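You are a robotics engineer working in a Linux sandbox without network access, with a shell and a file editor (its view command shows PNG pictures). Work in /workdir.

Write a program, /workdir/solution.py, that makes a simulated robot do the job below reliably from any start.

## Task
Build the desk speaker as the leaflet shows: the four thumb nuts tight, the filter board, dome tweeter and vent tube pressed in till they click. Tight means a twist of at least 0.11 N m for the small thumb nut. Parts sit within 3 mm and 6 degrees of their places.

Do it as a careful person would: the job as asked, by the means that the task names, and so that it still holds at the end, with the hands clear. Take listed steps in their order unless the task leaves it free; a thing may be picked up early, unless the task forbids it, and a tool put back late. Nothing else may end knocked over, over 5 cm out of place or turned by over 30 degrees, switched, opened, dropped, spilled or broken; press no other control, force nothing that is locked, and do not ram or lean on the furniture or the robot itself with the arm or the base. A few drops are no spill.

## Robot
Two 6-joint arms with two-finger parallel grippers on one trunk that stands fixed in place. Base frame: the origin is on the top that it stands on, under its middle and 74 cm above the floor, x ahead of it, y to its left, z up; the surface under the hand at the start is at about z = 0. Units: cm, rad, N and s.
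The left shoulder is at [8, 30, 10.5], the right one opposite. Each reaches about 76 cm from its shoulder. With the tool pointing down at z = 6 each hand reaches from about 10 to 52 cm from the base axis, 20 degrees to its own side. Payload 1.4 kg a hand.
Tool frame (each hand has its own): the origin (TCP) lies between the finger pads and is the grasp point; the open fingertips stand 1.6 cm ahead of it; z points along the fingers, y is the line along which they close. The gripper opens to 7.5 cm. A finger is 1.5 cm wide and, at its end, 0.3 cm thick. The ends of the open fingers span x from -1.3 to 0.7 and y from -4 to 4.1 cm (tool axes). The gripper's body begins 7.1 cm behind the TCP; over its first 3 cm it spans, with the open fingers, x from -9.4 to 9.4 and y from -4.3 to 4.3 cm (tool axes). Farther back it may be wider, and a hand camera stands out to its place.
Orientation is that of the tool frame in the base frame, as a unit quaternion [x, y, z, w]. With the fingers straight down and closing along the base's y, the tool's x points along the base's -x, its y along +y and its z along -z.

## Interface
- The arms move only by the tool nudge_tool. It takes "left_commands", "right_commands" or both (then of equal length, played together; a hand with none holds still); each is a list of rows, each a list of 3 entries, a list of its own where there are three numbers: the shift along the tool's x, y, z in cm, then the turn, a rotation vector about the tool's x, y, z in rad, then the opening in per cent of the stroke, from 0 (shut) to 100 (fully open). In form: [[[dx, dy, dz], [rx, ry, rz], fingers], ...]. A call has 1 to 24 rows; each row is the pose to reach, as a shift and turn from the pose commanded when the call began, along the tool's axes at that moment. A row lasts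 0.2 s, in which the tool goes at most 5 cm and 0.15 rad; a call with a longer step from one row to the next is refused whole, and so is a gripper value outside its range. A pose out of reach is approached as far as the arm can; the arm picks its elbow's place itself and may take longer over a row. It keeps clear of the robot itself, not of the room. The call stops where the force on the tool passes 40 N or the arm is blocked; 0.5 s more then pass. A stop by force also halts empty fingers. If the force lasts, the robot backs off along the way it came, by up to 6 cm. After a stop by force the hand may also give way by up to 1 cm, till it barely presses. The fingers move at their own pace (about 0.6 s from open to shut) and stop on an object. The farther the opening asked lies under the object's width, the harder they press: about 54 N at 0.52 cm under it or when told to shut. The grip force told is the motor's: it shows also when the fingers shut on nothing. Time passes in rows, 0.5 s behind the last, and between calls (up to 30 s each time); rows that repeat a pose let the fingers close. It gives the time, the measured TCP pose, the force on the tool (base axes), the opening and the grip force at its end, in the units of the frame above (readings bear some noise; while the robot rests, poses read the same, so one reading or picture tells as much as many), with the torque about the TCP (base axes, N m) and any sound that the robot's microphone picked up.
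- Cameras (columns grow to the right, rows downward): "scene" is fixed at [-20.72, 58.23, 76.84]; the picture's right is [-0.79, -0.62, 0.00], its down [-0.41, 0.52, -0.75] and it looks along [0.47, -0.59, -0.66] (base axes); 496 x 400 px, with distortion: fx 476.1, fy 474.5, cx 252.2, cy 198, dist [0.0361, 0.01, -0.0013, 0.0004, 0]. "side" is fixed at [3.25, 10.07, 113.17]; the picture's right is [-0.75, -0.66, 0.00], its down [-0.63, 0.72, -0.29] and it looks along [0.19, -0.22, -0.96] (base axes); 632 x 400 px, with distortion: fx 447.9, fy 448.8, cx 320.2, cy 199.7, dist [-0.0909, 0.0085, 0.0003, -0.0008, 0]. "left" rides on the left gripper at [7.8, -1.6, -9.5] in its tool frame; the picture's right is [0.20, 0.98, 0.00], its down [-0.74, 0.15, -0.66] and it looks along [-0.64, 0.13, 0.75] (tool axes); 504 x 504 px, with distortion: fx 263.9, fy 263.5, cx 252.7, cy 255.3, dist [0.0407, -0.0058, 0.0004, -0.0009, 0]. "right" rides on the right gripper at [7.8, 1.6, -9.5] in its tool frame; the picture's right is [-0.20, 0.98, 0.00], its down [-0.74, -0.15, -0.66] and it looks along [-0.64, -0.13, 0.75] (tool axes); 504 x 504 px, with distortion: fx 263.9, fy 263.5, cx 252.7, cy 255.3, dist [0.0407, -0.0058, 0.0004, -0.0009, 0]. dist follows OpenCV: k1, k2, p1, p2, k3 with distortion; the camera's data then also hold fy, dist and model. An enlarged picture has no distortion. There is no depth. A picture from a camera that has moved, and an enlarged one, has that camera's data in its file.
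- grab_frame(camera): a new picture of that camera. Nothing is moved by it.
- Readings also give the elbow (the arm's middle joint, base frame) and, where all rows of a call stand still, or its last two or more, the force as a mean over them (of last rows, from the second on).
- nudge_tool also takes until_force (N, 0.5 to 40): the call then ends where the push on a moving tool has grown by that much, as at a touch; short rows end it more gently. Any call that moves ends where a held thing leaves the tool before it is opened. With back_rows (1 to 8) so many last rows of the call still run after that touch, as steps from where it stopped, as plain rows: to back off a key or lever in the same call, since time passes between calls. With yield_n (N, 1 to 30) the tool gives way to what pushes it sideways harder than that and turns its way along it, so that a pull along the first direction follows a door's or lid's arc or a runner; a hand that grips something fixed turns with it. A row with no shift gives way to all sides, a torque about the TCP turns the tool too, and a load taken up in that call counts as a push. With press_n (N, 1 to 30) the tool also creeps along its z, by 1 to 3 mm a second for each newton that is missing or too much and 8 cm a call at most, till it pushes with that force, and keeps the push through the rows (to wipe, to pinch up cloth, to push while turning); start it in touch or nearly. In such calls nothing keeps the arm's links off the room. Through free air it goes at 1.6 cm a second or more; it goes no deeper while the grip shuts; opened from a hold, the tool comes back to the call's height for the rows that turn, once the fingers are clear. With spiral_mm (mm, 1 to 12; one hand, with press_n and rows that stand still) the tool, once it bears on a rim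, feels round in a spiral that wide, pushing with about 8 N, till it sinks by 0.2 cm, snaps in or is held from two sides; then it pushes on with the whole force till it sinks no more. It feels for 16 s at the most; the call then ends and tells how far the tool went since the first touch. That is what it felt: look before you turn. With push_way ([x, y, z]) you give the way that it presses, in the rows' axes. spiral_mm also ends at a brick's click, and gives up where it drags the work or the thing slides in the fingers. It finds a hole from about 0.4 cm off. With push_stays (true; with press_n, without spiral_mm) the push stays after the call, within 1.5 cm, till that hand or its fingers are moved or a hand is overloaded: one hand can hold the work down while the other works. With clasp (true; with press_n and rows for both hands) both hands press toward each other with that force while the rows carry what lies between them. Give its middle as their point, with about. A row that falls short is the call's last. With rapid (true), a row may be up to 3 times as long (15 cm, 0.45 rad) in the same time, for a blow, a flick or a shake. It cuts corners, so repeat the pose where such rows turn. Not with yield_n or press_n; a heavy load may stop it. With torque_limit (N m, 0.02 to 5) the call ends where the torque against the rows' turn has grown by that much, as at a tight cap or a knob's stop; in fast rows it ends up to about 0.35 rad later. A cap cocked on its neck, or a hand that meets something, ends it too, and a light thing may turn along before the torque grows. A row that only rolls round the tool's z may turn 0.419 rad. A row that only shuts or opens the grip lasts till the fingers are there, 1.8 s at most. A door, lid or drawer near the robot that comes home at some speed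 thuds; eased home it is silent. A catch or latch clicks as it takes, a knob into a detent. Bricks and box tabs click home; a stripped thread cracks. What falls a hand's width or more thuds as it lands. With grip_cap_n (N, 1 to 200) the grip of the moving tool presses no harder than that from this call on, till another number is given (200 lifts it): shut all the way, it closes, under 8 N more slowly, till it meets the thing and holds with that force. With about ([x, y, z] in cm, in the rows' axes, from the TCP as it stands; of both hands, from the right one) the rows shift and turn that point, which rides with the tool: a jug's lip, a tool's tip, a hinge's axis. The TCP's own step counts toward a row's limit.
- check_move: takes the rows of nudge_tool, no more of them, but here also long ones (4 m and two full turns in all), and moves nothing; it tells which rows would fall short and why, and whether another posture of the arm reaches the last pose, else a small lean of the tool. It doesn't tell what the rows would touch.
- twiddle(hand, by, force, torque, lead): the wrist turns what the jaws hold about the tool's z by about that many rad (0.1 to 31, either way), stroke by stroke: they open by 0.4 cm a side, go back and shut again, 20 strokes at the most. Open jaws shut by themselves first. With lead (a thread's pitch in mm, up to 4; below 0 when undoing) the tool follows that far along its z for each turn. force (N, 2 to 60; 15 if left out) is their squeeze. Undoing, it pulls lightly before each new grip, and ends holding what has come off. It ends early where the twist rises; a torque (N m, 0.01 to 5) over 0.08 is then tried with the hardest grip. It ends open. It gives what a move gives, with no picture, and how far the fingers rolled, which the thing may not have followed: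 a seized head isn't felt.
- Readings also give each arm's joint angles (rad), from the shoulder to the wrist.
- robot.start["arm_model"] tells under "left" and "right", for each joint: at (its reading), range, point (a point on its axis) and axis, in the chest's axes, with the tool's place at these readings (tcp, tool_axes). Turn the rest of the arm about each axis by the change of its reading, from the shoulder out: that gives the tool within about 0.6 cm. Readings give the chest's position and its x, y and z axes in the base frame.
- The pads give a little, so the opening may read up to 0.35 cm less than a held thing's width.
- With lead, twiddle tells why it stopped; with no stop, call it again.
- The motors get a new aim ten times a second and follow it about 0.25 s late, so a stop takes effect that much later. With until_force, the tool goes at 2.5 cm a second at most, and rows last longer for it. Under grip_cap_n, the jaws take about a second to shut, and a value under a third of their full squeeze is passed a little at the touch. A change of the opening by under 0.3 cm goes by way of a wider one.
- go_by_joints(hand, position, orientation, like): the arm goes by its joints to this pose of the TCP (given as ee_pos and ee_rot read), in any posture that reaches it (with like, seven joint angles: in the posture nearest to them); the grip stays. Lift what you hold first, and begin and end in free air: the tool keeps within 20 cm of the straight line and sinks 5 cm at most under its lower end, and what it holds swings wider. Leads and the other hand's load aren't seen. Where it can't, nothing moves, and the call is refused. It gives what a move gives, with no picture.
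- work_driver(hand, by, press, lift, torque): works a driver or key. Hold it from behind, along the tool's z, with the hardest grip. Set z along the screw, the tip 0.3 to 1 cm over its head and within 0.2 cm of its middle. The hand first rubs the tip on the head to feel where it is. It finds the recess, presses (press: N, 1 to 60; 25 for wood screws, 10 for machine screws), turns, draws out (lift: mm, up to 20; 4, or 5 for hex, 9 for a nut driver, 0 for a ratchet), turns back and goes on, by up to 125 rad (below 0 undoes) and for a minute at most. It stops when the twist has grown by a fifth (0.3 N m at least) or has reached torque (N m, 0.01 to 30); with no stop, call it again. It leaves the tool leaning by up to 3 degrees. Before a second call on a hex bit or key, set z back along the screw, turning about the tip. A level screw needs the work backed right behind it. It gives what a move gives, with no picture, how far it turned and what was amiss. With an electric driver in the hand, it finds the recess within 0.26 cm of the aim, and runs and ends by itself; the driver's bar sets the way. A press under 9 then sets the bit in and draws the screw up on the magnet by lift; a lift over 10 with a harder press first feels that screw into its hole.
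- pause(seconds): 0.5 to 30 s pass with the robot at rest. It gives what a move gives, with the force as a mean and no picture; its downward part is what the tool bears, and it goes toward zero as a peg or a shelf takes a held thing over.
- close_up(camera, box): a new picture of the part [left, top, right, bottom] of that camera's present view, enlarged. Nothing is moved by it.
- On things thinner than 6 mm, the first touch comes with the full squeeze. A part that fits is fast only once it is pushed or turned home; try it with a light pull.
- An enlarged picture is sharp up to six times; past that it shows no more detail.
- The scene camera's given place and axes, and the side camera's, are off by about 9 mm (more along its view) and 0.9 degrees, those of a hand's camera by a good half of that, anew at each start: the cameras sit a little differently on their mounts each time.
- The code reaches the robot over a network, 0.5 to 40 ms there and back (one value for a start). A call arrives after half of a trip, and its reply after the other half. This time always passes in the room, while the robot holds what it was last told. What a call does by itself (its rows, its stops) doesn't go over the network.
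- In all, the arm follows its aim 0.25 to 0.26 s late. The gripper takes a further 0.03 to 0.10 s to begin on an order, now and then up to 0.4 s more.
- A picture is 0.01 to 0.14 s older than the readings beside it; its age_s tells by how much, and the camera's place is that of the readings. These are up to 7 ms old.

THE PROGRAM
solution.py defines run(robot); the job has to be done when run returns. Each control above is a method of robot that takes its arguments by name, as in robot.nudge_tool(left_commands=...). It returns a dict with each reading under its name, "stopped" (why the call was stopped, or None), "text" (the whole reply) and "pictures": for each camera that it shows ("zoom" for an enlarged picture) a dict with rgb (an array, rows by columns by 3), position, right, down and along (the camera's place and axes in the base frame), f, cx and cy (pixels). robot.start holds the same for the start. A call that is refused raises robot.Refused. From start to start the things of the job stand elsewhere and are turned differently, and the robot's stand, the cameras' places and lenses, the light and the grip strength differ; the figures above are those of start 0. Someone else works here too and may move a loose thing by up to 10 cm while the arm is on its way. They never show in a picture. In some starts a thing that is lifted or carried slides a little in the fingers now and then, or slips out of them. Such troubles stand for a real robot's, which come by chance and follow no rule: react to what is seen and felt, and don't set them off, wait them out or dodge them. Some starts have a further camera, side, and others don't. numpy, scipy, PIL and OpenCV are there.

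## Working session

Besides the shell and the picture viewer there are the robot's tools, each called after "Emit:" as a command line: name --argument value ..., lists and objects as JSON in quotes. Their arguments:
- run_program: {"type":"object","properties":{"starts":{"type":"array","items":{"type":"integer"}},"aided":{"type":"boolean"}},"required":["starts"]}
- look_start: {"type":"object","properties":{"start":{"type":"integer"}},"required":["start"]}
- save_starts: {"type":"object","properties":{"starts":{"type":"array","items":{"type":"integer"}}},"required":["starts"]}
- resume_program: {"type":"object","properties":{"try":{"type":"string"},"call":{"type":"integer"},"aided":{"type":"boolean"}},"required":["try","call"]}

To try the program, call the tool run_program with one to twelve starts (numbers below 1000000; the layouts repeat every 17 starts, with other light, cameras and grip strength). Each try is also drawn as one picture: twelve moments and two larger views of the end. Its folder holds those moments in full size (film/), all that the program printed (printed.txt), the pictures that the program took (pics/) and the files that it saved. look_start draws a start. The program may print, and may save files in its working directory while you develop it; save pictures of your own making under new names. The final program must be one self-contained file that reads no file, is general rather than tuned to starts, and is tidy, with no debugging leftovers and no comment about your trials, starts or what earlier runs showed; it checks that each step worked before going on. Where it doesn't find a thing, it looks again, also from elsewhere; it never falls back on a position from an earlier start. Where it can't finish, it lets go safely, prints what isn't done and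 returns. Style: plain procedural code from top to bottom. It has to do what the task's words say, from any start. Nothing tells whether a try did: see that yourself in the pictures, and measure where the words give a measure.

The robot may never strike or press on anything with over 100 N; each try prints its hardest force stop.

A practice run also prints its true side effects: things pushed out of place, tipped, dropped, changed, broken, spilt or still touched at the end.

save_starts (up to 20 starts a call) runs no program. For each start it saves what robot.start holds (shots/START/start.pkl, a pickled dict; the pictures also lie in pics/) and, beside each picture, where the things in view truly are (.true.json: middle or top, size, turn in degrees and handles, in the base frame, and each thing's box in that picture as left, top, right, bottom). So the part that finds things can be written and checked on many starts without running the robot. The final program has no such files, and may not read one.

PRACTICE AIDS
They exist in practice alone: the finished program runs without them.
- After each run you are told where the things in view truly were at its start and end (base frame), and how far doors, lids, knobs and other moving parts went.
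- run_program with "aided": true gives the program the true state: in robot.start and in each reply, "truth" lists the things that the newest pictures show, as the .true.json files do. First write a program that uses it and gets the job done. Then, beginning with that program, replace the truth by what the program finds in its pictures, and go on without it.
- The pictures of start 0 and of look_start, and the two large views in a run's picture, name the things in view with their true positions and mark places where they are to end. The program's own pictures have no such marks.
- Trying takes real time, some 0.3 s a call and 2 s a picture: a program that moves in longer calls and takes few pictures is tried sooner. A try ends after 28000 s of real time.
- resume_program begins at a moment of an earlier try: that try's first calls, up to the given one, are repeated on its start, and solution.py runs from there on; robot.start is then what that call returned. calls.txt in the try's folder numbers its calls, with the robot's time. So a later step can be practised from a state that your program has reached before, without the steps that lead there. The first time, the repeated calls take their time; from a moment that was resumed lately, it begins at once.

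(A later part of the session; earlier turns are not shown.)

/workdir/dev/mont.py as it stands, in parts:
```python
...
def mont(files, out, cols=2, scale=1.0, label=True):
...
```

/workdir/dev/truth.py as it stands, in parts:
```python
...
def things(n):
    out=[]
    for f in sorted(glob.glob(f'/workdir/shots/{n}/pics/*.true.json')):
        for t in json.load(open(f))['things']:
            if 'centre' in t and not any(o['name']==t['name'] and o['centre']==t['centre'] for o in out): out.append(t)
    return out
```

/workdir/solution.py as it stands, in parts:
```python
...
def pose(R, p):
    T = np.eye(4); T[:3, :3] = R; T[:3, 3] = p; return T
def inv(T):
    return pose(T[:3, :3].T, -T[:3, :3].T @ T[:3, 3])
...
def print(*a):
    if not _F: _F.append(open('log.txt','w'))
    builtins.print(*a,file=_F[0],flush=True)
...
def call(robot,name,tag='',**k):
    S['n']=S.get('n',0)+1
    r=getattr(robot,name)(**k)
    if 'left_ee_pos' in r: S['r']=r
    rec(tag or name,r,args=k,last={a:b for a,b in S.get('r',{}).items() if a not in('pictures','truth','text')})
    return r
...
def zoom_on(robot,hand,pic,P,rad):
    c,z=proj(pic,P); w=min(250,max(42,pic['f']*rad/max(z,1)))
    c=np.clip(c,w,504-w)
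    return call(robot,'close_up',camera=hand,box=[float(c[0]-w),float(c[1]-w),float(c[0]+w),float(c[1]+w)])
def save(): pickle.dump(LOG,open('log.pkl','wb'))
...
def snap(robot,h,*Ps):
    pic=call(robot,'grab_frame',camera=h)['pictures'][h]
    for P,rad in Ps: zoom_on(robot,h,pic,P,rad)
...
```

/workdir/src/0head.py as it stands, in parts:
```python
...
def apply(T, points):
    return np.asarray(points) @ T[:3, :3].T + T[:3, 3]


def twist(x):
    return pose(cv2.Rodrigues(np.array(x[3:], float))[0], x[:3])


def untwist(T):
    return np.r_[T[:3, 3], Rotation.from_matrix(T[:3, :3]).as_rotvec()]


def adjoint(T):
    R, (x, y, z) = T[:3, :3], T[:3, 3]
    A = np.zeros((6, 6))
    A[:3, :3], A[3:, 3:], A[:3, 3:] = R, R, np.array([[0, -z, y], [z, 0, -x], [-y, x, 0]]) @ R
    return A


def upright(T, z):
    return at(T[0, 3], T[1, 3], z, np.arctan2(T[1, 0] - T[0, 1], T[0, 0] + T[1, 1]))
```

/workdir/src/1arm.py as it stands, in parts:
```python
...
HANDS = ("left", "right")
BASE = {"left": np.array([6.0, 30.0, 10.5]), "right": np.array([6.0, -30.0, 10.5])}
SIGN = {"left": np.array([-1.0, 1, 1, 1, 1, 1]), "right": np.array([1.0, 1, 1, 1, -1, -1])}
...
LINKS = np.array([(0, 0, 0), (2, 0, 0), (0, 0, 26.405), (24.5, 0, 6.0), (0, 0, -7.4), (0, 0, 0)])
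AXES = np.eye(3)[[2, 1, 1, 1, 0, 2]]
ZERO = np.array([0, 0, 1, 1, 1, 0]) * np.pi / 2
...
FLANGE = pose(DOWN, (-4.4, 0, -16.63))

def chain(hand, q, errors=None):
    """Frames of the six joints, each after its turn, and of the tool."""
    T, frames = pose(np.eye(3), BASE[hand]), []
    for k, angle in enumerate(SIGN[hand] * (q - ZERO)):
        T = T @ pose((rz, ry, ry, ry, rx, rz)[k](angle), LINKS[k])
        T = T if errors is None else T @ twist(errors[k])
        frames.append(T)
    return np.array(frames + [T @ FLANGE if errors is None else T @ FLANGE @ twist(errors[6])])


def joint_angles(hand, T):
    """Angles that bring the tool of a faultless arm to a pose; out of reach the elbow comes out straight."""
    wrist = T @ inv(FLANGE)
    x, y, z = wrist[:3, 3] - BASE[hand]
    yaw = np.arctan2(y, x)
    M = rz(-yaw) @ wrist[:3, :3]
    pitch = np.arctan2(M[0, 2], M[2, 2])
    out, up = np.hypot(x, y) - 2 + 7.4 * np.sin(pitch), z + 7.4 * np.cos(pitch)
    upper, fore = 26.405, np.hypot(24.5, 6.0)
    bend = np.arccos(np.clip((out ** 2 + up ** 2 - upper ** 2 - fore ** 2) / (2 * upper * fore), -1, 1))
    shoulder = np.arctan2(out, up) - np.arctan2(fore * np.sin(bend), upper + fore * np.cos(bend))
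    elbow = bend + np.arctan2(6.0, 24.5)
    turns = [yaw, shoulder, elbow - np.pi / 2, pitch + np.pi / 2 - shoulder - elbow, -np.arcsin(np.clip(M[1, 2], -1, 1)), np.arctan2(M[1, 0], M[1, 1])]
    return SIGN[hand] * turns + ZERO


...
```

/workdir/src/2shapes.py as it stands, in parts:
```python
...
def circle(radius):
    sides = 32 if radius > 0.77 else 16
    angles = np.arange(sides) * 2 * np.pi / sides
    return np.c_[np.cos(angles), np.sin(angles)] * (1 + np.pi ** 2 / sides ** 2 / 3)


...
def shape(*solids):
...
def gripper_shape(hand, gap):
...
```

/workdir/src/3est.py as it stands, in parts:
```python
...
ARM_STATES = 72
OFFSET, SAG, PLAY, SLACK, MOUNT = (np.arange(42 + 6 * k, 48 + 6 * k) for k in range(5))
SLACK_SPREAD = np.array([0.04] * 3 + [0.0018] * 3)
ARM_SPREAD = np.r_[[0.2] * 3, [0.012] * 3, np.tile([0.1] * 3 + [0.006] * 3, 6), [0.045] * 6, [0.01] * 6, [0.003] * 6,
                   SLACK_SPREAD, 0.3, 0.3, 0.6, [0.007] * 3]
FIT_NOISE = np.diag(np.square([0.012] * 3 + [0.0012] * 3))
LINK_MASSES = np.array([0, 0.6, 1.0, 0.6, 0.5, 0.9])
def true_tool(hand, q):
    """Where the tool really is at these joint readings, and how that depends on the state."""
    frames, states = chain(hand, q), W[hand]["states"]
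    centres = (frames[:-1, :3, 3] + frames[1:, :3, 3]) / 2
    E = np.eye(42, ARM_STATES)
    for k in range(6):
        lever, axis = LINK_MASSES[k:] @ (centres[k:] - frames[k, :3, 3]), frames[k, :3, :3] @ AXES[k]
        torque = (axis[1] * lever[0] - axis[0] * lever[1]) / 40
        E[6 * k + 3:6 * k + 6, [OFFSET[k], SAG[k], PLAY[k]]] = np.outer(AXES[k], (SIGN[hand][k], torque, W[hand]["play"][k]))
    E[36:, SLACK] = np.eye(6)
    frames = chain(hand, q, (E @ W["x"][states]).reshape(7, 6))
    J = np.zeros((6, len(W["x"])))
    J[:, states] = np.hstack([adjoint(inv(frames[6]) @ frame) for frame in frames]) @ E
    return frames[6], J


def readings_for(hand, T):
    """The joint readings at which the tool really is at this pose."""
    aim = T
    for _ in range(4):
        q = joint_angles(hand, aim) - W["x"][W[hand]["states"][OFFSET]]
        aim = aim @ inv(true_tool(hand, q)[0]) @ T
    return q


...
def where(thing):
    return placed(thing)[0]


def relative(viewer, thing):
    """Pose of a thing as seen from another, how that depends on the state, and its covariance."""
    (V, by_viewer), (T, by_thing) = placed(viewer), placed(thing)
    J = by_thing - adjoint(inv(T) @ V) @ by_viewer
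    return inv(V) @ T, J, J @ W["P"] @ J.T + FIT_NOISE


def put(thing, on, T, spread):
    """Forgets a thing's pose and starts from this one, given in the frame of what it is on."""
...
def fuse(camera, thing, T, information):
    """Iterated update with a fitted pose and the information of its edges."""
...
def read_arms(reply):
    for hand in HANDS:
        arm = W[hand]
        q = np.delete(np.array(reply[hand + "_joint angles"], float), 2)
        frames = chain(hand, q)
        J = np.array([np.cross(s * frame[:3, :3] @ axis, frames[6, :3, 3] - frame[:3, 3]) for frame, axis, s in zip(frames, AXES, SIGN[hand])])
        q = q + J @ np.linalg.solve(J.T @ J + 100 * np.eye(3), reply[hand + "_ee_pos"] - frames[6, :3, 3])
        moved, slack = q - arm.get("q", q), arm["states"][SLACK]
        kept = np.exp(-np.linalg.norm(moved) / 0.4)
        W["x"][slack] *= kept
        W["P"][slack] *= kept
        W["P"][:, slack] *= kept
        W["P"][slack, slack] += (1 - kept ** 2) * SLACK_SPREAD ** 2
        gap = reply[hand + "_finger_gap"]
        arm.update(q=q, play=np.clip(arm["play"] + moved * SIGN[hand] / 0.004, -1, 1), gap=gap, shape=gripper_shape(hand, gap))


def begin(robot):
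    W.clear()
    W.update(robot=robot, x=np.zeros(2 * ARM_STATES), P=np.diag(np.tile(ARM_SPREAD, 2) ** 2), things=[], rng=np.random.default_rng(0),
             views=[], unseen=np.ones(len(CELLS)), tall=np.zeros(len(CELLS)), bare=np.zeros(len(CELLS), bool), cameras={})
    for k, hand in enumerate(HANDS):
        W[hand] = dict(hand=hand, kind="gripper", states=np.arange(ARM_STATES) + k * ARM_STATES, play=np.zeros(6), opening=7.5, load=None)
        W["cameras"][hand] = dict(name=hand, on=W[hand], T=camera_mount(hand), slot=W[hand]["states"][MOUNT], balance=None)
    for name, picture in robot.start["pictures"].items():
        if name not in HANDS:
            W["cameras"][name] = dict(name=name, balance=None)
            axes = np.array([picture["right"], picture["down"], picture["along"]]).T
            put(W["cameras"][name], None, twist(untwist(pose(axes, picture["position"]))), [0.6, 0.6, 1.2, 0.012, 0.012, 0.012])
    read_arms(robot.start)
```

```bash
cd /workdir && python3 - <<'E'
s=open('src/1arm.py').read()
a=s.index('def chain'); b=s.index('def joint_angles')
s=s[:a]+'''def chain(hand, q, errors=None):
    """Frames of the arm's foot, of its six joints and of the tool, each shifted and turned by its error."""
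    steps = [pose(turn(angle), link) for turn, angle, link in zip((rz, ry, ry, ry, rx, rz), SIGN[hand] * (q - ZERO), LINKS)]
    frames = [np.eye(4)]
    for k, step in enumerate([at(*BASE[hand]), *steps, FLANGE]):
        frames.append(frames[-1] @ step if errors is None else frames[-1] @ step @ twist(errors[k]))
    return np.array(frames[1:])


'''+s[b:]
open('src/1arm.py','w').write(s)
s=open('src/3est.py').read()
s=s.replace("OFFSET, SAG, PLAY, SLACK, MOUNT =","SLACK, OFFSET, SAG, PLAY, MOUNT =")
s=s.replace('''[0.006] * 3, 6), [0.045] * 6, [0.01] * 6, [0.003] * 6,
                   SLACK_SPREAD, 0.3''','''[0.006] * 3, 6), SLACK_SPREAD,
                   [0.045] * 6, [0.01] * 6, [0.003] * 6, 0.3''')
a=s.index('    centres ='); b=s.index('def readings_for')
s=s[:a]+'''    centres = (frames[1:-1, :3, 3] + frames[2:, :3, 3]) / 2
    E = np.eye(48, ARM_STATES)
    for k, frame in enumerate(frames[1:-1]):
        lever, axis = LINK_MASSES[k:] @ (centres[k:] - frame[:3, 3]), frame[:3, :3] @ AXES[k]
        torque = (axis[1] * lever[0] - axis[0] * lever[1]) / 40
        E[6 * k + 9:6 * k + 12, [OFFSET[k], SAG[k], PLAY[k]]] = np.outer(AXES[k], (SIGN[hand][k], torque, W[hand]["play"][k]))
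    frames = chain(hand, q, (E @ W["x"][states]).reshape(8, 6))
    back, J = inv(frames[-1]), np.zeros((6, len(W["x"])))
    J[:, states] = np.hstack([adjoint(back @ frame) for frame in frames]) @ E
    return frames[-1], J


'''+s[b:]
s=s.replace("frames[6, :3, 3] - frame[:3, 3]) for frame, axis, s in zip(frames,","frames[-1, :3, 3] - frame[:3, 3]) for frame, axis, s in zip(frames[1:],").replace('- frames[6, :3, 3])','- frames[-1, :3, 3])')
s=s.replace("gap=gap, shape=gripper_shape(hand, gap))\n","gap=gap)\n        if abs(gap - arm.get(\"drawn\", -1)) > 0.01:\n            arm.update(shape=gripper_shape(hand, gap), drawn=gap)\n")
s=s.replace("    read_arms(robot.start)\n","""    W["things"] = [dict(kind=kind, shape=SHAPES[kind], state="missing") for kind in PARTS]
    read_arms(robot.start)
""").replace(" things=[],","")
open('src/3est.py','w').write(s)
E
cat > src/4fit.py <<'E'
# ---------------------------------------------------------------- fitting a shape to a picture

def cast(scene, rays):
    """Depth, colour and index of what the camera's rays meet first; scene lists (shape, pose in the camera)."""
    depth, colour, which = np.full(len(rays), 1e4), np.zeros(len(rays), int), np.full(len(rays), -1)
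    unit = rays / np.linalg.norm(rays, axis=1)[:, None]
    for n, (body, T) in enumerate(scene):
        centre = apply(T, body["middle"])
        near = np.nonzero(centre @ centre - np.maximum(unit @ centre, 0) ** 2 < body["radius"] ** 2)[0]
        if not len(near):
            continue
        normals = body["planes"][:, :3]
        slope = (rays[near] @ T[:3, :3]).astype(np.float32) @ normals.T + np.float32(1e-9)
        t = -(normals @ inv(T)[:3, 3] + body["planes"][:, 3]).astype(np.float32) / slope
        enter = np.maximum.reduceat(np.where(slope < 0, t, -1e4), body["starts"], axis=1)
        leave = np.minimum.reduceat(np.where(slope > 0, t, 1e4), body["starts"], axis=1)
        tint = np.tile(body["colour"], (len(near), 1))
        for h in np.nonzero(body["hole"])[0]:
            first, last = enter[:, h:h + 1], leave[:, h:h + 1]
            inside = (first < last) & (enter[:, :h] > first - 0.01) & (enter[:, :h] < last) & ~body["hole"][:h]
            enter[:, :h] = np.where(inside, last + 0.005, enter[:, :h])
            tint[:, :h][inside] = body["colour"][h]
        enter[(enter >= leave) | (enter < 0) | body["hole"]] = 1e4
        nearest = np.arange(len(near)), enter.argmin(1)
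        front = enter[nearest] < depth[near]
        depth[near[front]], colour[near[front]], which[near[front]] = enter[nearest][front], tint[nearest][front], n
    return depth, colour, which


def tones(rgb):
    v = np.log(np.asarray(rgb, np.float32) + 8)
    return np.stack([v.mean(-1), v[..., 0] - v[..., 1], v[..., 2] - v[..., 1]], -1)


def likeness(image, colour):
    mean, spread = np.array(COLOURS[colour], np.float32)
    return 1 / (1 + np.sum(((image - mean) / spread) ** 2, -1) / 6) ** 3


def colour_map(view, colour):
    if colour not in view["maps"]:
        view["maps"][colour] = likeness(view["image"], colour)
    return view["maps"][colour]


def lookup(image, uv):
    return cv2.remap(image, np.ascontiguousarray(uv, np.float32), None, cv2.INTER_LINEAR)


def project(view, points):
    return points[..., :2] / np.maximum(points[..., 2:], 0.1) * view["focal"] + view["centre"]


def rays_of(view, uv):
    return np.c_[(uv - view["centre"]) / view["focal"], np.ones(len(uv))]


def in_view(view, uv, margin):
    return np.all((uv > margin) & (uv < view["size"] - 1 - margin), -1)


def flow(view, T, points):
    """Motion of the body's points in the picture for a small shift and turn of the body in its own axes."""
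    p = apply(T, points)
    J = np.zeros((len(p), 2, 3))
    J[:, [0, 1], [0, 1]], J[:, :, 2] = view["focal"] / p[:, 2:], -view["focal"] * p[:, :2] / p[:, 2:] ** 2
    J = J @ T[:3, :3]
    return np.concatenate([J, np.cross(points[:, None], J)], 2)


def outline(view, body, T, others, count):
    """Points on the visible edges of a body, their normals in the picture and the colours at both sides."""
    a, b = body["points"][body["ends"][:, 0]], body["points"][body["ends"][:, 1]]
    facing = np.einsum("ijk,ik->ij", body["faces"], inv(T)[:3, 3] - a) > 0
    edge = (facing[:, 0] != facing[:, 1]) | (np.sum(body["faces"][:, 0] * body["faces"][:, 1], 1) < 0.8)
    edge &= (apply(T, a)[:, 2] > 1) & (apply(T, b)[:, 2] > 1)
    a, b = a[edge], b[edge]
    along = project(view, apply(T, b)) - project(view, apply(T, a))
    length = np.minimum(np.linalg.norm(along, axis=1), 1200) + 1e-6
    marks = np.arange(0.5, length.sum(), max(2.0, length.sum() / count))
    k = np.searchsorted(np.cumsum(length), marks)
    points = a[k] + ((np.cumsum(length)[k] - marks) / length[k])[:, None] * (b - a)[k]
    z, uv = apply(T, points)[:, 2], project(view, apply(T, points))
    normal = along[k, ::-1] * [1, -1] / (np.linalg.norm(along[k], axis=1)[:, None] + 1e-9)
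    scene = [(body, T)] + others
    keep = np.nonzero(in_view(view, uv, 5))[0]
    keep = keep[cast(scene, rays_of(view, uv[keep]))[0] > z[keep] - 0.06]
    beside = np.vstack([uv[keep] - 2 * normal[keep], uv[keep] + 2 * normal[keep]])
    depth, colour, which = (v.reshape(2, -1) for v in cast(scene, rays_of(view, beside)))
    z, step = z[keep], 2 * z[keep] / view["focal"][0]
    shows = (colour[0] != colour[1]) | (np.abs(np.sum(z / depth, 0) - 2) * z > 0.5 * step)
    good = shows & np.any(which == 0, 0) & np.all((which == 0) | (depth > z - 3 * step), 0)
    return points[keep[good]], uv[keep[good]], normal[keep[good]], colour[:, good]


def colour_scores(view, body, T, others, shifts, reach):
    """How well the colours at both sides of the edges agree, for each small change of the pose."""
    points, uv, normal, _ = outline(view, body, T, others, 500)
    if len(uv) < 8:
        return np.full(len(shifts), -4.0)
    probes = np.vstack([uv - reach * normal, uv + reach * normal])
    colours = cast([(body, T)] + others, rays_of(view, probes))[1]
    J = np.tile(flow(view, T, points), (2, 1, 1)).astype(np.float32)
    places = probes.astype(np.float32) + np.einsum("nia,ka->kni", J, shifts.astype(np.float32), optimize=True)
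    scores = [np.log(0.03 + lookup(colour_map(view, COLOUR_NAMES[c]), places[:, colours == c])).sum(1) for c in np.unique(colours)]
    return sum(scores) / len(probes)


def blur_of(view, body, T, cov):
    """By how many pixels the body may be off."""
    J = flow(view, T, body["middle"] + np.vstack([np.eye(3), -np.eye(3)]) * body["radius"] * 0.3)
    return np.sqrt(np.median(np.einsum("nia,ab,nib->n", J, cov, J)))


def search(view, body, T, cov, others):
    """Coarse pose, by drawing poses ever closer round those whose colours agree best."""
    x, spread, weights = np.zeros(6), cov, np.linspace(1, 0.05, 25) ** 2
    scale = view["focal"][0] / max(apply(T, body["middle"])[2], 3)
    for turn in range(6):
        shifts = W["rng"].standard_normal((1500 if turn < 2 else 500, 6)) @ np.linalg.cholesky(spread).T
        reach = np.clip(0.4 * blur_of(view, body, T, spread), 2, max(2, min(0.45, body["radius"] / 6) * scale))
        draws = x + shifts
        scores = 60 * colour_scores(view, body, T @ twist(x), others, shifts, reach) - 0.5 * np.sum(draws @ np.linalg.inv(cov) * draws, 1)
        best = draws[np.argsort(-scores)[:25]]
        x, spread = weights @ best / weights.sum(), 0.8 * np.cov(best.T, aweights=weights) + 0.12 * spread
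    return T @ twist(x)


def edge_candidates(view, uv, normal, colours):
    """Offsets along each normal where an edge shows, and how much it looks like the expected one."""
    line = uv[:, None] + np.arange(-13, 14)[None, :, None] * normal[:, None]
    rgb = sum(lookup(view["smooth"], line + k * normal[:, None, ::-1] * [1, -1]) for k in (-1, 0, 1)) / 3
    profile, change = tones(rgb) - view["balance"], rgb[:, 4:-2] - rgb[:, 2:-4]
    step = np.sqrt(change.mean(2) ** 2 + 2 * (change[..., 0] - change[..., 1]) ** 2 + (change[..., 2] - change[..., 1]) ** 2)
    power = 1 / (1 + (0.08 * (rgb[:, 3:-3].mean(2) + 25) / (step + 1e-6)) ** 2)
    for side, beside in zip(colours, (profile[:, :-6], profile[:, 6:])):
        for c in np.unique(side):
            power[side == c] *= 0.1 + likeness(beside[side == c], COLOUR_NAMES[c]) ** 0.5
    before, middle, after = step[:, :-2], step[:, 1:-1], step[:, 2:]
    peak = (middle >= before) & (middle > after)
    offsets = np.arange(-9, 10) + 0.5 * (before - after) / np.minimum(before - 2 * middle + after, -1e-6)
    return np.where(peak, offsets, 99), power[:, 1:-1] * peak


def refine(view, body, T, prior, cov, others):
    """Gauss-Newton fit of the edges. Returns the pose, its information and the share of the edges found."""
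    belief = np.linalg.inv(cov)
    for span in (9, 5, 3, 2):
        points, uv, normal, colours = outline(view, body, T, others, 1600)
        if len(uv) < 8:
            return T, np.zeros((6, 6)), 0.0
        offsets, power = edge_candidates(view, uv, normal, colours)
        J = np.einsum("ni,nia->na", normal, flow(view, T, points))
        x, gap = np.zeros(6), untwist(inv(prior) @ T)
        for width in np.geomspace(span, span / 2, 4):
            error = offsets - (J @ x)[:, None]
            weight = power / (1 + (error / width) ** 2) ** 2
            chosen = np.arange(len(uv)), weight.argmax(1)
            w = weight[chosen] * min(1, 40 / (weight[chosen].sum() + 1e-9)) / max(0.7, width / 2) ** 2
            information = (J.T * w) @ J
            x = x + np.linalg.solve(information + belief, J.T @ (w * error[chosen]) - belief @ (gap + x))
        T = T @ twist(x)
    return T, information, float(np.mean(weight[chosen] > 0.12))


def agreement(view, body, T, others):
    """The share of a body that is in sight, how many pixels that is, and the share of them in the body's colours."""
    corners = apply(T, body["points"])
    if corners[:, 2].max() < 2:
        return 0, 0, 0
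    corners = project(view, corners[corners[:, 2] > 1])
    low, high = np.clip(corners.min(0), -300, 800), np.clip(corners.max(0), -300, 800)
    uv = np.stack(np.meshgrid(*np.linspace(low, high, 24).T), -1).reshape(-1, 2)
    uv = uv[cast([(body, T)], rays_of(view, uv))[2] == 0]
    _, colours, which = cast([(body, T)] + others, rays_of(view, uv))
    seen = (which == 0) & in_view(view, uv, 2)
    if not seen.any():
        return 0, 0, 0
    pixels, colours, matches = lookup(view["image"], uv[None, seen])[0], colours[seen], 0
    for c in np.unique(colours):
        matches += np.sum(likeness(pixels[colours == c], COLOUR_NAMES[c]) > np.maximum(0.04, likeness(pixels[colours == c], "mat")))
    return seen.mean(), seen.sum() * np.prod(high - low) / 23 ** 2, matches / seen.sum()
E
cat > src/5see.py <<'E'
# ---------------------------------------------------------------- looking at things and finding them

PARTS = ["cabinet", "baffle", "holder", "driver", "brace", "ring", "tweeter", "tube", "board"] + ["nut"] * 4 + ["dowel"] * 4
# The colour that gives a thing away: its name, the size of the patch and how high that lies.
MARKS = {"cabinet": ("oak", 12, 4), "baffle": ("oak", 11, 2), "holder": ("pale", 8, 1.8), "driver": ("yellow", 5, 4), "brace": ("ply", 4, 1),
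         "ring": ("grey", 4, 2), "tweeter": ("black", 4, 2.3), "tube": ("slate", 3, 3), "board": ("blue", 1.8, 2), "nut": ("brass", 1.5, 1),
         "dowel": ("walnut", 0.8, 1.5)}
# How often a thing looks the same in one turn about its z; 0 for round things.
SYMMETRY = {"cabinet": 1, "baffle": 1, "holder": 1, "driver": 4, "brace": 2, "board": 1, "ring": 0, "tweeter": 0, "tube": 0, "nut": 0, "dowel": 0}
GRID_X, GRID_Y = np.arange(-25.0, 100), np.arange(-85.0, 100)
CELLS = np.stack(np.meshgrid(GRID_X, GRID_Y, [0.0], indexing="ij"), -1).reshape(-1, 3)


def known(*states):
    return [thing for thing in W["things"] if thing["state"] in (states or ("loose", "held", "fitted"))]


def one(kind):
    return next(thing for thing in W["things"] if thing["kind"] == kind)


def limbs(hand):
    frames = chain(hand, W[hand]["q"] + W["x"][W[hand]["states"][OFFSET]])
    return list(zip(LIMBS, frames[[0, 2, 3, 4, 5]]))


def scene_of(view, skip=None):
    back = inv(where(view["camera"]))
    bodies = [(SHAPES["mat"], np.eye(4)), (MAST, np.eye(4))] + limbs("left") + limbs("right")
    bodies += [(thing["shape"], where(thing)) for thing in [W["left"], W["right"]] + known() if thing is not skip]
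    return [(body, back @ T) for body, T in bodies]


def develop(name, picture):
    """Takes out a picture's distortion and colour cast; the green mat is the reference."""
    camera, rgb = W["cameras"][name], picture["rgb"]
    focal, centre = np.array([picture["f"], picture.get("fy", picture["f"])]), np.array([picture["cx"], picture["cy"]])
    if picture.get("dist") is not None:
        K = np.array([[focal[0], 0, centre[0]], [0, focal[1], centre[1]], [0, 0, 1]])
        maps = cv2.initUndistortRectifyMap(K, np.array(picture["dist"], float), None, K, rgb.shape[1::-1], cv2.CV_32FC1)
        rgb = cv2.remap(rgb, *maps, cv2.INTER_LINEAR, borderMode=cv2.BORDER_REPLICATE)
    smooth = cv2.GaussianBlur(rgb.astype(np.float32), (0, 0), 0.7)
    image = tones(smooth)
    green = image[(np.abs(image[..., 1] + 0.205) < 0.11) & (np.abs(image[..., 2] + 0.18) < 0.1)]
    weight = len(green) / image[..., 0].size * min(1, 264 / focal[0]) ** 2
    if len(green) > 200:
        camera["balance"] += (np.median(green, 0) - COLOURS["mat"][0] - camera["balance"]) * weight / (weight + camera["trust"])
        camera["trust"] = min(1.0, camera["trust"] + weight)
    return dict(camera=camera, smooth=smooth, image=(image - camera["balance"]).astype(np.float32), balance=camera["balance"].copy(),
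                focal=focal, centre=centre, size=np.array(rgb.shape[1::-1]), maps={})


def snap(name, points=None):
    """A new picture from a camera, enlarged round these points of the base frame if there are any."""
    if points is None:
        return develop(name, call("grab_frame", camera=name)["pictures"][name])
    lens = W["robot"].start["pictures"][name]
    size = np.array(lens["rgb"].shape[1::-1])
    uv = project(dict(focal=lens["f"], centre=(lens["cx"], lens["cy"])), apply(inv(where(W["cameras"][name])), points))
    half = np.clip(np.ptp(uv, axis=0).max() / 2 + 12, 45, size.min() / 2 - 1)
    middle = np.clip((uv.min(0) + uv.max(0)) / 2, half, size - half - 1)
    return develop(name, call("close_up", camera=name, box=np.r_[middle - half, middle + half].tolist())["pictures"]["zoom"])


def around(thing, margin):
    """Corners of a box round a thing."""
    points = apply(where(thing), thing["shape"]["points"])
    return np.stack(np.meshgrid(*np.c_[points.min(0) - margin, points.max(0) + margin]), -1).reshape(-1, 3)


def sight(view, thing, least=0.4):
    """Fits a thing where it is expected. True if it is there, False if it plainly isn't, None if the picture can't tell."""
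    body, others = thing["shape"], scene_of(view, thing)
    T, _, cov = relative(view["camera"], thing)
    part, pixels, match = agreement(view, body, T, others)
    if pixels < 40 or part < 0.25 and pixels < 5000:
        return None
    blur, best = blur_of(view, body, T, cov), (0, T, None, 0)
    for attempt in range(3 if blur > 4 else 2):
        start = search(view, body, T, 2 * cov, others) if blur > 4 or attempt else T
        fitted, information, share = refine(view, body, start, T, cov, others)
        change, colours = untwist(inv(T) @ fitted), agreement(view, body, fitted, others)[2]
        if change @ np.linalg.solve(cov, change) < 45 and colours > 0.6 and share > best[0]:
            best = share, fitted, information, colours
        if best[0] > least + (0.25 if blur > 8 else 0.1):
            break
    note_fit(view, thing, T, best, part, pixels, match, blur)  #DEV
    if best[0] > least:
        fuse(view["camera"], thing, *best[1:3])
        return True
    return False if match < 0.35 and part > 0.6 and pixels > 80 else None


def resting(T, sideways, yaw, kind):
    """Covariance, in a thing's own axes, of a thing that rests on the bench."""
    height, lean = (0.6, 0.05) if kind == "baffle" else (0.02, 0.002)
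    A = adjoint(pose(T[:3, :3].T))
    return A @ np.diag(np.square([sideways, sideways, height, lean, lean, yaw])) @ A.T


def ways_to_rest(kind):
    return [at(0, 0, 0.8 if kind == "baffle" else 0)]


def unexplained(view):
    """Mask of the pixels in which nothing known stands before the bench."""
    columns, rows = (np.arange(1.5, n, 4) for n in view["size"])
    which = cast(scene_of(view), rays_of(view, np.stack(np.meshgrid(columns, rows), -1).reshape(-1, 2)))[2]
    return cv2.resize((which == 0).reshape(len(rows), -1).astype(np.float32), tuple(view["size"].tolist()))


def spots_of(view, kind, free):
    """Places on the bench where the picture shows a patch of the thing's colour."""
    colour, size, height = MARKS[kind]
    step, camera = size / 4, where(view["camera"])
    grid = np.stack(np.meshgrid(np.arange(-18, 92, step), np.arange(-75, 90, step), [height], indexing="ij"), -1)[:, :, 0]
    seen = apply(inv(camera), grid)
    uv = project(view, seen)
    sharp = (seen[..., 2] > 4) & (view["focal"][0] * size > (4 if size < 2 else 14) * seen[..., 2]) & (camera[2, 3] > 0.25 * seen[..., 2])
    patch = np.minimum(1, 3 * lookup(colour_map(view, colour) * (colour_map(view, "mat") < 0.15) * free, uv)) * sharp
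    mat = cv2.blur(lookup(colour_map(view, "mat"), uv), (13, 13))
    score, spots = (cv2.blur(patch, (4, 4)) - 0.8 * cv2.blur(patch, (13, 13))) * (mat > 0.08), []
    while len(spots) < 6 and score.max() > 0.22:
        i, j = np.unravel_index(score.argmax(), score.shape)
        spots.append(grid[i, j])
        score[np.linalg.norm(grid - grid[i, j], axis=2) < max(1.1 * size, 2.5)] = 0
    return spots


def discover(view, thing, spot):
    """Tries whether a missing thing lies at a spot, in each way and turn."""
    kind, body, others = thing["kind"], thing["shape"], scene_of(view)
    back, size, trials = inv(where(view["camera"])), MARKS[kind][1], []
    steps = np.linspace(-1, 1, 15) * max(0.6 * size, 1.6)
    shifts = np.stack(np.meshgrid(steps, steps, [0.0]), -1).reshape(-1, 3)
    reach = max(2, min(0.6, body["radius"] / 6) * view["focal"][0] / apply(back, spot)[2])
    for rest in ways_to_rest(kind):
        folds = SYMMETRY[kind] if abs(rest[2, 2]) > 0.99 else 1
        for yaw in np.arange(0, 2 * np.pi / folds - 0.01, np.pi / 10) if folds else [0]:
            T = at(spot[0], spot[1], 0, yaw) @ rest
            scores = colour_scores(view, body, back @ T, others, np.c_[shifts @ T[:3, :3], 0 * shifts], reach)
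            trials.append((scores.max(), at(*shifts[scores.argmax()]) @ T))
    best = (0, None, None)
    for score, T in sorted(trials, key=lambda trial: -trial[0])[:3]:
        put(thing, None, T, resting(T, max(0.1 * size, 0.35), 0.15, kind))
        expected, _, cov = relative(view["camera"], thing)
        start = search(view, body, expected, resting(T, max(0.1 * size, 0.35), 0.15, kind) + 0.05 * cov, others)
        fitted, information, share = refine(view, body, start, expected, cov, others)
        part, pixels, match = agreement(view, body, fitted, others)
        note("try", view["camera"]["name"], kind, T[:2, 3], f"score {score:.2f} share {share:.2f} part {part:.2f} px {pixels:.0f} match {match:.2f}")  #DEV
        if part > 0.55 and pixels > 50 and match > 0.75 and share > best[0]:
            best = share, fitted, information
    if best[0] < 0.5:
        return False
    T = inv(back) @ best[1]
    rest = max(ways_to_rest(kind), key=lambda way: way[2, :3] @ T[2, :3])
    T = upright(T @ inv(rest), 0) @ rest
    if any(np.linalg.norm(where(other)[:2, 3] - T[:2, 3]) < 1.5 for other in known() if other["kind"] == kind):
        return False
    put(thing, None, T, resting(T, 6, 0.5, kind))
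    fuse(view["camera"], thing, *refine(view, body, best[1], *relative(view["camera"], thing)[::2], others)[:2])
    thing["state"] = "loose"
    note_found(thing)  #DEV
    return True


def lose(thing):
    note("lost", thing["kind"], where(thing)[:3, 3])  #DEV
    W["unseen"] = np.maximum(W["unseen"], np.where(np.linalg.norm(CELLS - where(thing)[:3, 3], axis=1) < 14, 6, 0.3))
    thing["state"] = "missing"


def observe(view):
    """Checks the loose things in a picture, looks for the missing ones and notes what it shows of the bench."""
    for thing in known("loose"):
        if sight(view, thing, 0.45) is False:
            lose(thing)
    free = unexplained(view)
    for kind in dict.fromkeys(thing["kind"] for thing in known("missing")):
        if kind == "brace" and one("holder")["state"] == "loose":
            put(one(kind), None, where(one("holder")) @ at(0, 0, 0.6), [0.08, 0.4, 0.05, 0.003, 0.02, 0.01])
            if sight(view, one(kind), 0.5):
                one(kind)["state"], free = "loose", unexplained(view)
                continue
        for spot in spots_of(view, kind, free):
            thing = next((thing for thing in known("missing") if thing["kind"] == kind), None)
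            if thing and lookup(free, project(view, apply(inv(where(view["camera"])), spot))[None, None]) > 0.3 and discover(view, thing, spot):
                free = unexplained(view)
    note_bench(view, free)


def note_bench(view, free):
    """Keeps where a picture shows the mat and where something white, as the wall and the leaflet are."""
    image, camera = view["image"], dict(view["camera"])
    if camera["on"] is not None:
        camera["on"] = dict(hand=camera["name"], q=camera["on"]["q"])
    white = ((image[..., 0] > 0.15) & (np.abs(image[..., 1]) < 0.09) & (np.abs(image[..., 2]) < 0.13)).astype(np.float32)
    mat = (cv2.blur((colour_map(view, "mat") > 0.08).astype(np.float32), (5, 5)) > 0.85).astype(np.float32)
    masks = np.dstack([mat, cv2.blur(white, (15, 15)) > 0.4, free > 0.9]).astype(np.uint8)
    W["views"] = W["views"][:30] + [dict(camera=camera, masks=masks, focal=view["focal"], centre=view["centre"])]
    seen = apply(inv(where(camera)), CELLS)
    scale = view["focal"][0] / np.linalg.norm(seen, axis=1) * (seen[:, 2] > 1) * masks_at(W["views"][-1], seen)[:, 2]
    W["unseen"] *= np.interp(scale, (2, 6), (1, 0.2))


def masks_at(view, seen):
    return lookup(view["masks"], project(view, seen)[None])[0] * (seen[:, 2:] > 1)


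def map_bench():
    """Works out which cells are bare mat, and how high the white obstacles can be."""
    votes, height = np.zeros((len(CELLS), 3)), np.full(len(CELLS), 45.0)
    for view in W["views"]:
        back = inv(where(view["camera"]))
        masks = masks_at(view, apply(back, CELLS))
        votes += masks * masks[:, 2:]
        for z in (2, 4, 7, 10, 14, 18, 24, 30):
            height = np.where(masks_at(view, apply(back, CELLS + (0, 0, z)))[:, 0], np.minimum(height, z), height)
    grid = (len(GRID_X), len(GRID_Y))
    W["bare"] = votes[:, 0] > 0.3 * votes[:, 2]
    white = ((votes[:, 1] > 0.45 * votes[:, 2]) & ~W["bare"]).astype(np.uint8)
    white = cv2.morphologyEx(white.reshape(grid), cv2.MORPH_OPEN, np.ones((4, 4), np.uint8))
    W["tall"] = (white * height.reshape(grid)).astype(np.float32)
    W["sighted"] = votes[:, 2] > 0
E
python3 - <<'E'
s=open('/workdir/src/3est.py').read()
s=s.replace("slot=W[hand][\"states\"][MOUNT], balance=None)","slot=W[hand][\"states\"][MOUNT])").replace("""            W["cameras"][name] = dict(name=name, balance=None)
""","""            W["cameras"][name] = dict(name=name)
""").replace("""0.012, 0.012, 0.012])
""","""0.012, 0.012, 0.012])
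        W["cameras"][name].update(balance=np.array([4.8, 0, 0]), trust=1e-4)
""").replace(" tall=np.zeros(len(CELLS)), bare=np.zeros(len(CELLS), bool),","")
open('/workdir/src/3est.py','w').write(s)
E
cat > dev/devlib.py <<'E'
import builtins, time, pickle, os
np.set_printoptions(precision=2, suppress=True, linewidth=200)
DEV = dict(file=None, calls=[], n=0, pics=0, truth={}, save=True)
SHORT={'desk speaker cabinet':'cabinet','damping ring':'ring','window brace':'brace','walnut dowel':'dowel','front baffle':'baffle','bass driver':'driver','filter board':'board','small thumb nut':'nut','dome tweeter':'tweeter','bass vent tube':'tube'}
def note(*a):
    if DEV['file'] is None: DEV['file'] = open('log.txt', 'w')
    builtins.print(f"[{DEV['n']}]", *a, file=DEV['file'], flush=True)
def truth_error(thing):
    L = [t for t in DEV['truth'] or [] if SHORT.get(t['name']) == thing['kind'] and 'centre' in t]
    if not L: return ''
    T = where(thing); c = apply(T, thing['shape']['middle'])
    t = min(L, key=lambda t: np.linalg.norm(c - t['centre']))
    return f"err {c - t['centre']} tilt {t['tilt']}"
def note_found(thing):
    T = where(thing); note('FOUND', thing['kind'], T[:3, 3], f"yaw {np.degrees(np.arctan2(T[1,0],T[0,0])):.0f}", truth_error(thing))
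def note_fit(view, thing, T, best, part, pixels, match, blur):
    d = untwist(inv(T) @ best[1])
    note('fit', view['camera']['name'], f"pic{view.get('pic')}", thing['kind'], thing.get('state', ''), f"share {best[0]:.2f} col {best[3]:.2f} part {part:.2f} px {pixels:.0f} m0 {match:.2f} blur {blur:.1f} d", d[:3], np.degrees(d[3:]).round(1))
    view.setdefault('fits', []).append((thing['shape'], best[1], scene_of(view, thing), best[0]))
    if DEV['save'] and view['focal'][0] > 280 and view['camera']['name'] in HANDS: cv2.imwrite(f"f{view['pic']:03d}.jpg", overlay(view))
def overlay(view):
    img = np.clip(view['smooth'][:, :, ::-1], 0, 255).astype(np.uint8).copy()
    for body, T, others, s in view.get('fits', []):
        for u in outline(view, body, T, others, 900)[1]: cv2.circle(img, tuple(np.round(u * 16).astype(int).tolist()), 9, (255, 0, 255) if s > .4 else (0, 0, 255), -1, cv2.LINE_AA, 4)
    return img
def note_call(name, arguments, reply):
    DEV['n'] += 1
    if reply.get('truth'): DEV['truth'] = reply['truth'] if isinstance(reply['truth'], list) else reply['truth']['things']
    DEV['pics'] += len(reply.get('pictures') or {})
    keep = {k: v for k, v in reply.items() if k != 'pictures'}
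    keep['pictures'] = {c: {a: b for a, b in p.items() if a != 'rgb'} for c, p in (reply.get('pictures') or {}).items()}
    DEV['calls'].append((name, arguments, keep))
    if 'time' in reply:
        h = arguments.get('hand') or ('left' if 'left_commands' in arguments else 'right')
        extra = {k: v for k, v in arguments.items() if not k.endswith('commands')}
        odd = [l for l in reply['text'].split('\n') if not l.startswith(('time', 'left', 'right', 'chest'))]
        note(name, h, f"t={reply['time']:.1f} rows {len(arguments.get(h + '_commands', []))}", extra or '', 'at', where(W[h])[:3, 3], 'F', reply[h + '_ft_force'], 'gap', reply[h + '_finger_gap'], reply[h + '_grasp_force'], reply['stopped'] or '', *odd)
def note_end():
    pickle.dump(DEV['calls'], open('calls.pkl', 'wb'))
    for t in known(): note('end', t['kind'], t['state'], where(t)[:3, 3], truth_error(t))
    note('cpu', time.process_time(), 'pics', DEV['pics'])
E
cat > dev/build.py <<'E'
import sys,glob,re
mode=sys.argv[1] if len(sys.argv)>1 else 'dev'
parts=[open(f).read().rstrip('\n') for f in sorted(glob.glob('/workdir/src/*.py'))]
if mode!='final': parts.insert(1,open('/workdir/dev/devlib.py').read())
parts+=[open(f).read() for f in sys.argv[2:]]
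s='\n\n\n'.join(parts)+'\n'
if mode=='final': s=''.join(l for l in s.splitlines(True) if not l.rstrip().endswith('#DEV'))
compile(s,'solution.py','exec')
open('/workdir/dev/lib.py' if mode=='lib' else '/workdir/solution.py','w').write(s)
E
python3 - <<'E'
s=open('/workdir/src/5see.py').read()
s=s.replace("""                focal=focal, centre=centre, size""","""                pic=DEV["pics"],  #DEV
                focal=focal, centre=centre, size""")
open('/workdir/src/5see.py','w').write(s)
E
python3 dev/build.py lib && cat > /tmp/s.py <<'E'
import sys,types; sys.path.insert(0,'/workdir/dev')
exec(open('/workdir/dev/lib.py').read()); from truth import things; from mont import mont
ims=[]; DEV['save']=False; os.chdir('/tmp')
for n in map(int,sys.argv[1:]):
    st=pickle.load(open(f'/workdir/shots/{n}/start.pkl','rb')); DEV['truth']=things(n); t0=time.time()
    begin(types.SimpleNamespace(start=st)); note('START',n)
    for c in ('side','scene','left','right'):
        v=develop(c,st['pictures'][c]); observe(v)
    map_bench()
    bad=[(t['kind'],truth_error(t)) for t in known() if t['kind']!='holder' and (not truth_error(t) or np.abs(np.array(truth_error(t).split('[')[1].split(']')[0].split(),float)).max()>2)]
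    print(n,f'{time.time()-t0:.0f}s',' '.join(t['kind'][:3] for t in known()),'BAD' if bad else '',*bad)
    g=(len(GRID_X),len(GRID_Y)); im=np.dstack([W['sighted'].reshape(g)*90,W['bare'].reshape(g)*200,np.minimum(255,W['tall']*8)]).astype(np.uint8)[::-1,::-1]; ims.append(im)
mont(ims,'/workdir/dev/v/a.png',6,1.3)
E
python3 /tmp/s.py $(seq 0 16)
```

```text
0 11s cab hol dri bra rin twe boa nut nut nut dow dow BAD ('cabinet', 'err [-0.36 -4.23 -0.01] tilt 0') ('driver', 'err [-0.05 -4.44  0.01] tilt 0') ('brace', 'err [-0.44 -4.71 -0.08] tilt 0') ('ring', 'err [-49.84   6.28  -0.  ] tilt 0') ('tweeter', 'err [-0.24 -4.83 -0.05] tilt 0') ('board', 'err [-0.41 -4.83 -0.01] tilt 0') ('nut', 'err [-0.45 -4.3  -0.  ] tilt 0') ('nut', 'err [-0.46 -4.85  0.  ] tilt 0') ('nut', 'err [-0.51 -4.88 -0.  ] tilt 0') ('dowel', 'err [-0.53 -4.79 -0.  ] tilt 0') ('dowel', 'err [-0.44 -4.81 -0.  ] tilt 0')
1 7s cab baf hol bra rin tub boa nut nut nut nut dow 
2 6s cab baf hol bra twe BAD ('tweeter', 'err [ 5.62 -0.69 -0.05] tilt 0')
3 11s cab baf hol dri bra rin twe boa nut nut dow dow dow 
4 11s cab hol dri bra rin tub nut nut nut nut dow 
5 9s cab baf hol dri bra rin twe tub boa nut nut nut dow dow BAD ('ring', 'err [ 33.13 -33.     0.  ] tilt 0')
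6 10s cab baf hol dri bra rin twe boa nut nut nut dow dow 
7 12s cab baf hol dri bra rin twe tub boa nut nut nut dow dow 
8 7s cab baf hol dri bra rin twe tub boa nut 
9 13s cab baf dri twe boa nut nut nut nut 
10 9s cab baf hol dri bra twe boa nut nut nut dow BAD ('cabinet', 'err [-0.47 -6.    0.  ] tilt 0') ('baffle', 'err [-0.08 -6.32 -1.16] tilt 0') ('driver', 'err [-0.32 -6.18 -0.01] tilt 0') ('brace', 'err [-0.52 -6.15 -0.03] tilt 0') ('board', 'err [-0.64 -6.37  0.  ] tilt 0') ('nut', 'err [-0.69 -5.87 -0.  ] tilt 0') ('nut', 'err [-0.58 -6.29 -0.  ] tilt 0') ('nut', 'err [-0.68 -6.23 -0.  ] tilt 0')
11 13s cab baf hol dri bra rin boa nut nut dow dow dow BAD ('dowel', 'err [ 1.97 -2.19  0.  ] tilt 0')
12 7s cab baf hol dri bra rin twe tub nut nut dow dow BAD ('cabinet', 'err [-1.05 -6.25  0.  ] tilt 0') ('baffle', 'err [-0.68 -6.89 -1.  ] tilt 0') ('driver', 'err [ 0.08 -6.13 -0.  ] tilt 0') ('brace', 'err [-1.22 -6.4  -0.04] tilt 0') ('ring', 'err [-1.17 -6.65  0.  ] tilt 0') ('tweeter', 'err [-0.63 -6.89 -0.05] tilt 0') ('tube', 'err [-1.15 -6.54 -0.06] tilt 0') ('nut', 'err [-1.04 -6.59 -0.  ] tilt 0') ('nut', 'err [-1.49 -6.25 -0.  ] tilt 0') ('dowel', 'err [-1.64 -6.82 -0.  ] tilt 0') ('dowel', 'err [-1.44 -6.57  0.  ] tilt 0')
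13 13s cab baf hol dri bra rin twe tub boa nut nut nut nut dow dow 
14 12s cab hol dri bra rin boa nut nut nut nut dow dow 
15 14s cab baf dri twe tub boa nut nut dow dow dow BAD ('nut', 'err [5.32 1.71 0.  ] tilt 0')
16 12s cab baf dri rin twe tub boa nut nut nut dow dow dow 
```

```bash
cd /workdir && awk '/START/{p=($3==0||$3==10||$3==12)} p' /tmp/log.txt | grep -E "START|fit (left|right|scene)|lost|FOUND (ring|cab)" | cut -c5-150 | grep -v "fit scene pic0 \(nut\|dowel\|board\|tube\|tweeter\|brace\)"; grep -B1 "FOUND" /tmp/log.txt | grep -B1 -E "FOUND (ring|tweeter|nut|dowel).*err \[ ?-?(49|33|5\.[63]|1\.9)" | cut -c5-130
```

```text
START 0
FOUND cabinet [ 18.34 -11.67  -0.  ] yaw 95 err [-0.57  1.12 -0.  ] tilt 0
FOUND ring [  4.14 -41.34   0.  ] yaw -1 err [-49.96   5.96   0.  ] tilt 0
fit scene pic0 cabinet loose share 0.83 col 0.99 part 0.96 px 5798 m0 0.79 blur 9.2 d [ 3.85 -2.57  0.87] [-0.7 -0.4  1.1]
fit scene pic0 holder loose share 0.77 col 0.99 part 0.52 px 875 m0 0.97 blur 0.8 d [ 0.14 -0.01  0.3 ] [-0.2  0.2  0.1]
fit scene pic0 driver loose share 0.72 col 0.90 part 1.00 px 1662 m0 0.85 blur 0.9 d [ 0.19 -0.03  0.34] [ 0.1 -0.4 -0.5]
fit scene pic0 ring loose share 0.00 col 0.00 part 0.46 px 172 m0 0.43 blur 0.9 d [0. 0. 0.] [0. 0. 0.]
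fit right pic0 holder loose share 0.51 col 0.86 part 0.60 px 29304 m0 0.52 blur 51.8 d [ 4.58 -0.7   0.38] [-1.2 -0.4 -0.1]
fit right pic0 brace loose share 0.94 col 1.00 part 0.63 px 5679 m0 1.00 blur 2.6 d [-0.04  0.04  0.03] [-0.  -0.1 -0.4]
fit right pic0 board loose share 0.63 col 0.87 part 1.00 px 3325 m0 0.77 blur 1.6 d [ 0.11 -0.15 -0.4 ] [-1.4  0.3 -0.8]
START 10
FOUND cabinet [34.27 13.81  0.  ] yaw 1 err [ 0.07 -0.29  0.  ] tilt 0
FOUND ring [ 47.81 -10.03   0.  ] yaw 9 err [-0.29 -6.63  0.  ] tilt 0
fit scene pic0 cabinet loose share 0.77 col 0.97 part 0.97 px 8475 m0 0.82 blur 10.2 d [0.42 7.89 0.47] [ 2.5 -0.1 -0.1]
fit scene pic0 baffle loose share 0.00 col 0.00 part 0.60 px 2017 m0 0.47 blur 2.0 d [0. 0. 0.] [0. 0. 0.]
fit scene pic0 holder loose share 0.42 col 0.93 part 0.83 px 3244 m0 0.92 blur 0.7 d [0.1  0.08 0.12] [ 0.1  0.2 -0.1]
fit scene pic0 driver loose share 0.72 col 0.74 part 1.00 px 1276 m0 0.63 blur 1.1 d [ 0.02 -0.08 -1.  ] [-0.8  0.5 -0.2]
fit scene pic0 ring loose share 0.94 col 0.97 part 0.52 px 342 m0 0.95 blur 1.1 d [-0.    0.22 -0.09] [ 0.  -0.2  1.5]
fit left pic0 cabinet loose share 0.10 col 0.90 part 0.07 px 11479 m0 0.80 blur 148.0 d [ 0.02  0.08 -0.13] [0.1 0.1 0.1]
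fit left pic0 baffle loose share 0.33 col 0.71 part 0.56 px 9385 m0 0.47 blur 45.4 d [-4.7   1.18  2.41] [2.7 4.3 3. ]
fit left pic0 driver loose share 0.00 col 0.00 part 0.16 px 11822 m0 0.00 blur 94.0 d [0. 0. 0.] [0. 0. 0.]
fit left pic0 tweeter loose share 0.19 col 0.84 part 0.94 px 3220 m0 0.00 blur 47.5 d [4.32 1.14 2.61] [-1.9 -6.6  1.2]
lost tweeter [44.37 21.22  0.  ]
fit right pic0 ring loose share 0.38 col 0.95 part 0.63 px 2511 m0 0.00 blur 56.6 d [ 7.58 -6.31  4.91] [ -7.6 -14.9  -2.7]
lost ring [47.76 -9.72  0.  ]
fit right pic0 board loose share 0.57 col 0.79 part 1.00 px 2781 m0 0.00 blur 41.6 d [-5.51 -3.88  0.77] [2.2 0.5 4.1]
fit right pic0 nut loose share 0.79 col 0.95 part 1.00 px 369 m0 0.50 blur 4.1 d [ 0.43 -0.54 -0.09] [-0.4  0.1  1.8]
START 12
FOUND cabinet [27.25 18.67  0.  ] yaw -100 err [-1.35 -0.93  0.  ] tilt 0
FOUND ring [48.17 -6.78 -0.  ] yaw 11 err [-1.83 -6.78 -0.  ] tilt 0
fit scene pic0 cabinet loose share 0.63 col 0.96 part 1.00 px 6474 m0 0.76 blur 9.1 d [-7.04  0.83 -0.36] [ 0.3  2.2 -0.6]
fit scene pic0 baffle loose share 0.53 col 0.83 part 0.49 px 1505 m0 0.79 blur 1.9 d [-0.09 -0.56  0.11] [0.4 0.6 0.9]
fit scene pic0 holder loose share 0.55 col 0.97 part 0.83 px 2593 m0 0.95 blur 0.7 d [ 0.29  0.03 -0.08] [-0.  0.  0.]
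fit scene pic0 driver loose share 0.00 col 0.00 part 0.98 px 1063 m0 0.66 blur 0.8 d [0. 0. 0.] [0. 0. 0.]
fit scene pic0 ring loose share 0.73 col 0.90 part 1.00 px 498 m0 0.88 blur 1.0 d [0.11 0.02 0.16] [-0.1 -0.   4.7]
fit left pic0 cabinet loose share 0.76 col 1.00 part 0.10 px 17963 m0 0.93 blur 217.2 d [-6.68 -0.3   0.17] [-0.3  0.6  1.3]
fit left pic0 baffle loose share 0.59 col 0.98 part 0.49 px 8178 m0 0.97 blur 5.0 d [ 0.09 -0.09  0.26] [-2.4  0.4 -0.3]
fit left pic0 nut loose share 0.00 col 0.00 part 0.48 px 198 m0 0.59 blur 2.6 d [0. 0. 0.] [0. 0. 0.]
fit right pic0 nut loose share 0.38 col 0.84 part 1.00 px 333 m0 0.00 blur 48.7 d [-0.38  4.15  2.44] [ 3.1 -2.2  4.1]
lost nut [ 51.97 -12.91  -0.  ]
try side ring [  4.31 -41.34] score -1.16 share 0.50 part 0.79 px 288 match 0.89
FOUND ring [  4.14 -41.34   0.  ] yaw -1 err [-49.96   5.96   0.  ] tilt 0

try scene tweeter [ 59.31 -23.03] score -0.86 share 0.57 part 0.65 px 275 match 0.97
FOUND tweeter [ 59.32 -23.49  -0.  ] yaw -6 err [ 33.12 -84.49  -0.05] tilt 0

try right tweeter [ 76.31 -27.  ] score -1.11 share 0.67 part 0.78 px 459 match 0.88
FOUND tweeter [ 87.02 -27.09   0.  ] yaw 0 err [ 5.62 -0.69 -0.05] tilt 0

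try right nut [53.54 -9.08] score -1.30 share 0.79 part 1.00 px 373 match 0.91
FOUND nut [57.62 -7.39  0.  ] yaw 3 err [5.32 1.71 0.  ] tilt 0
```

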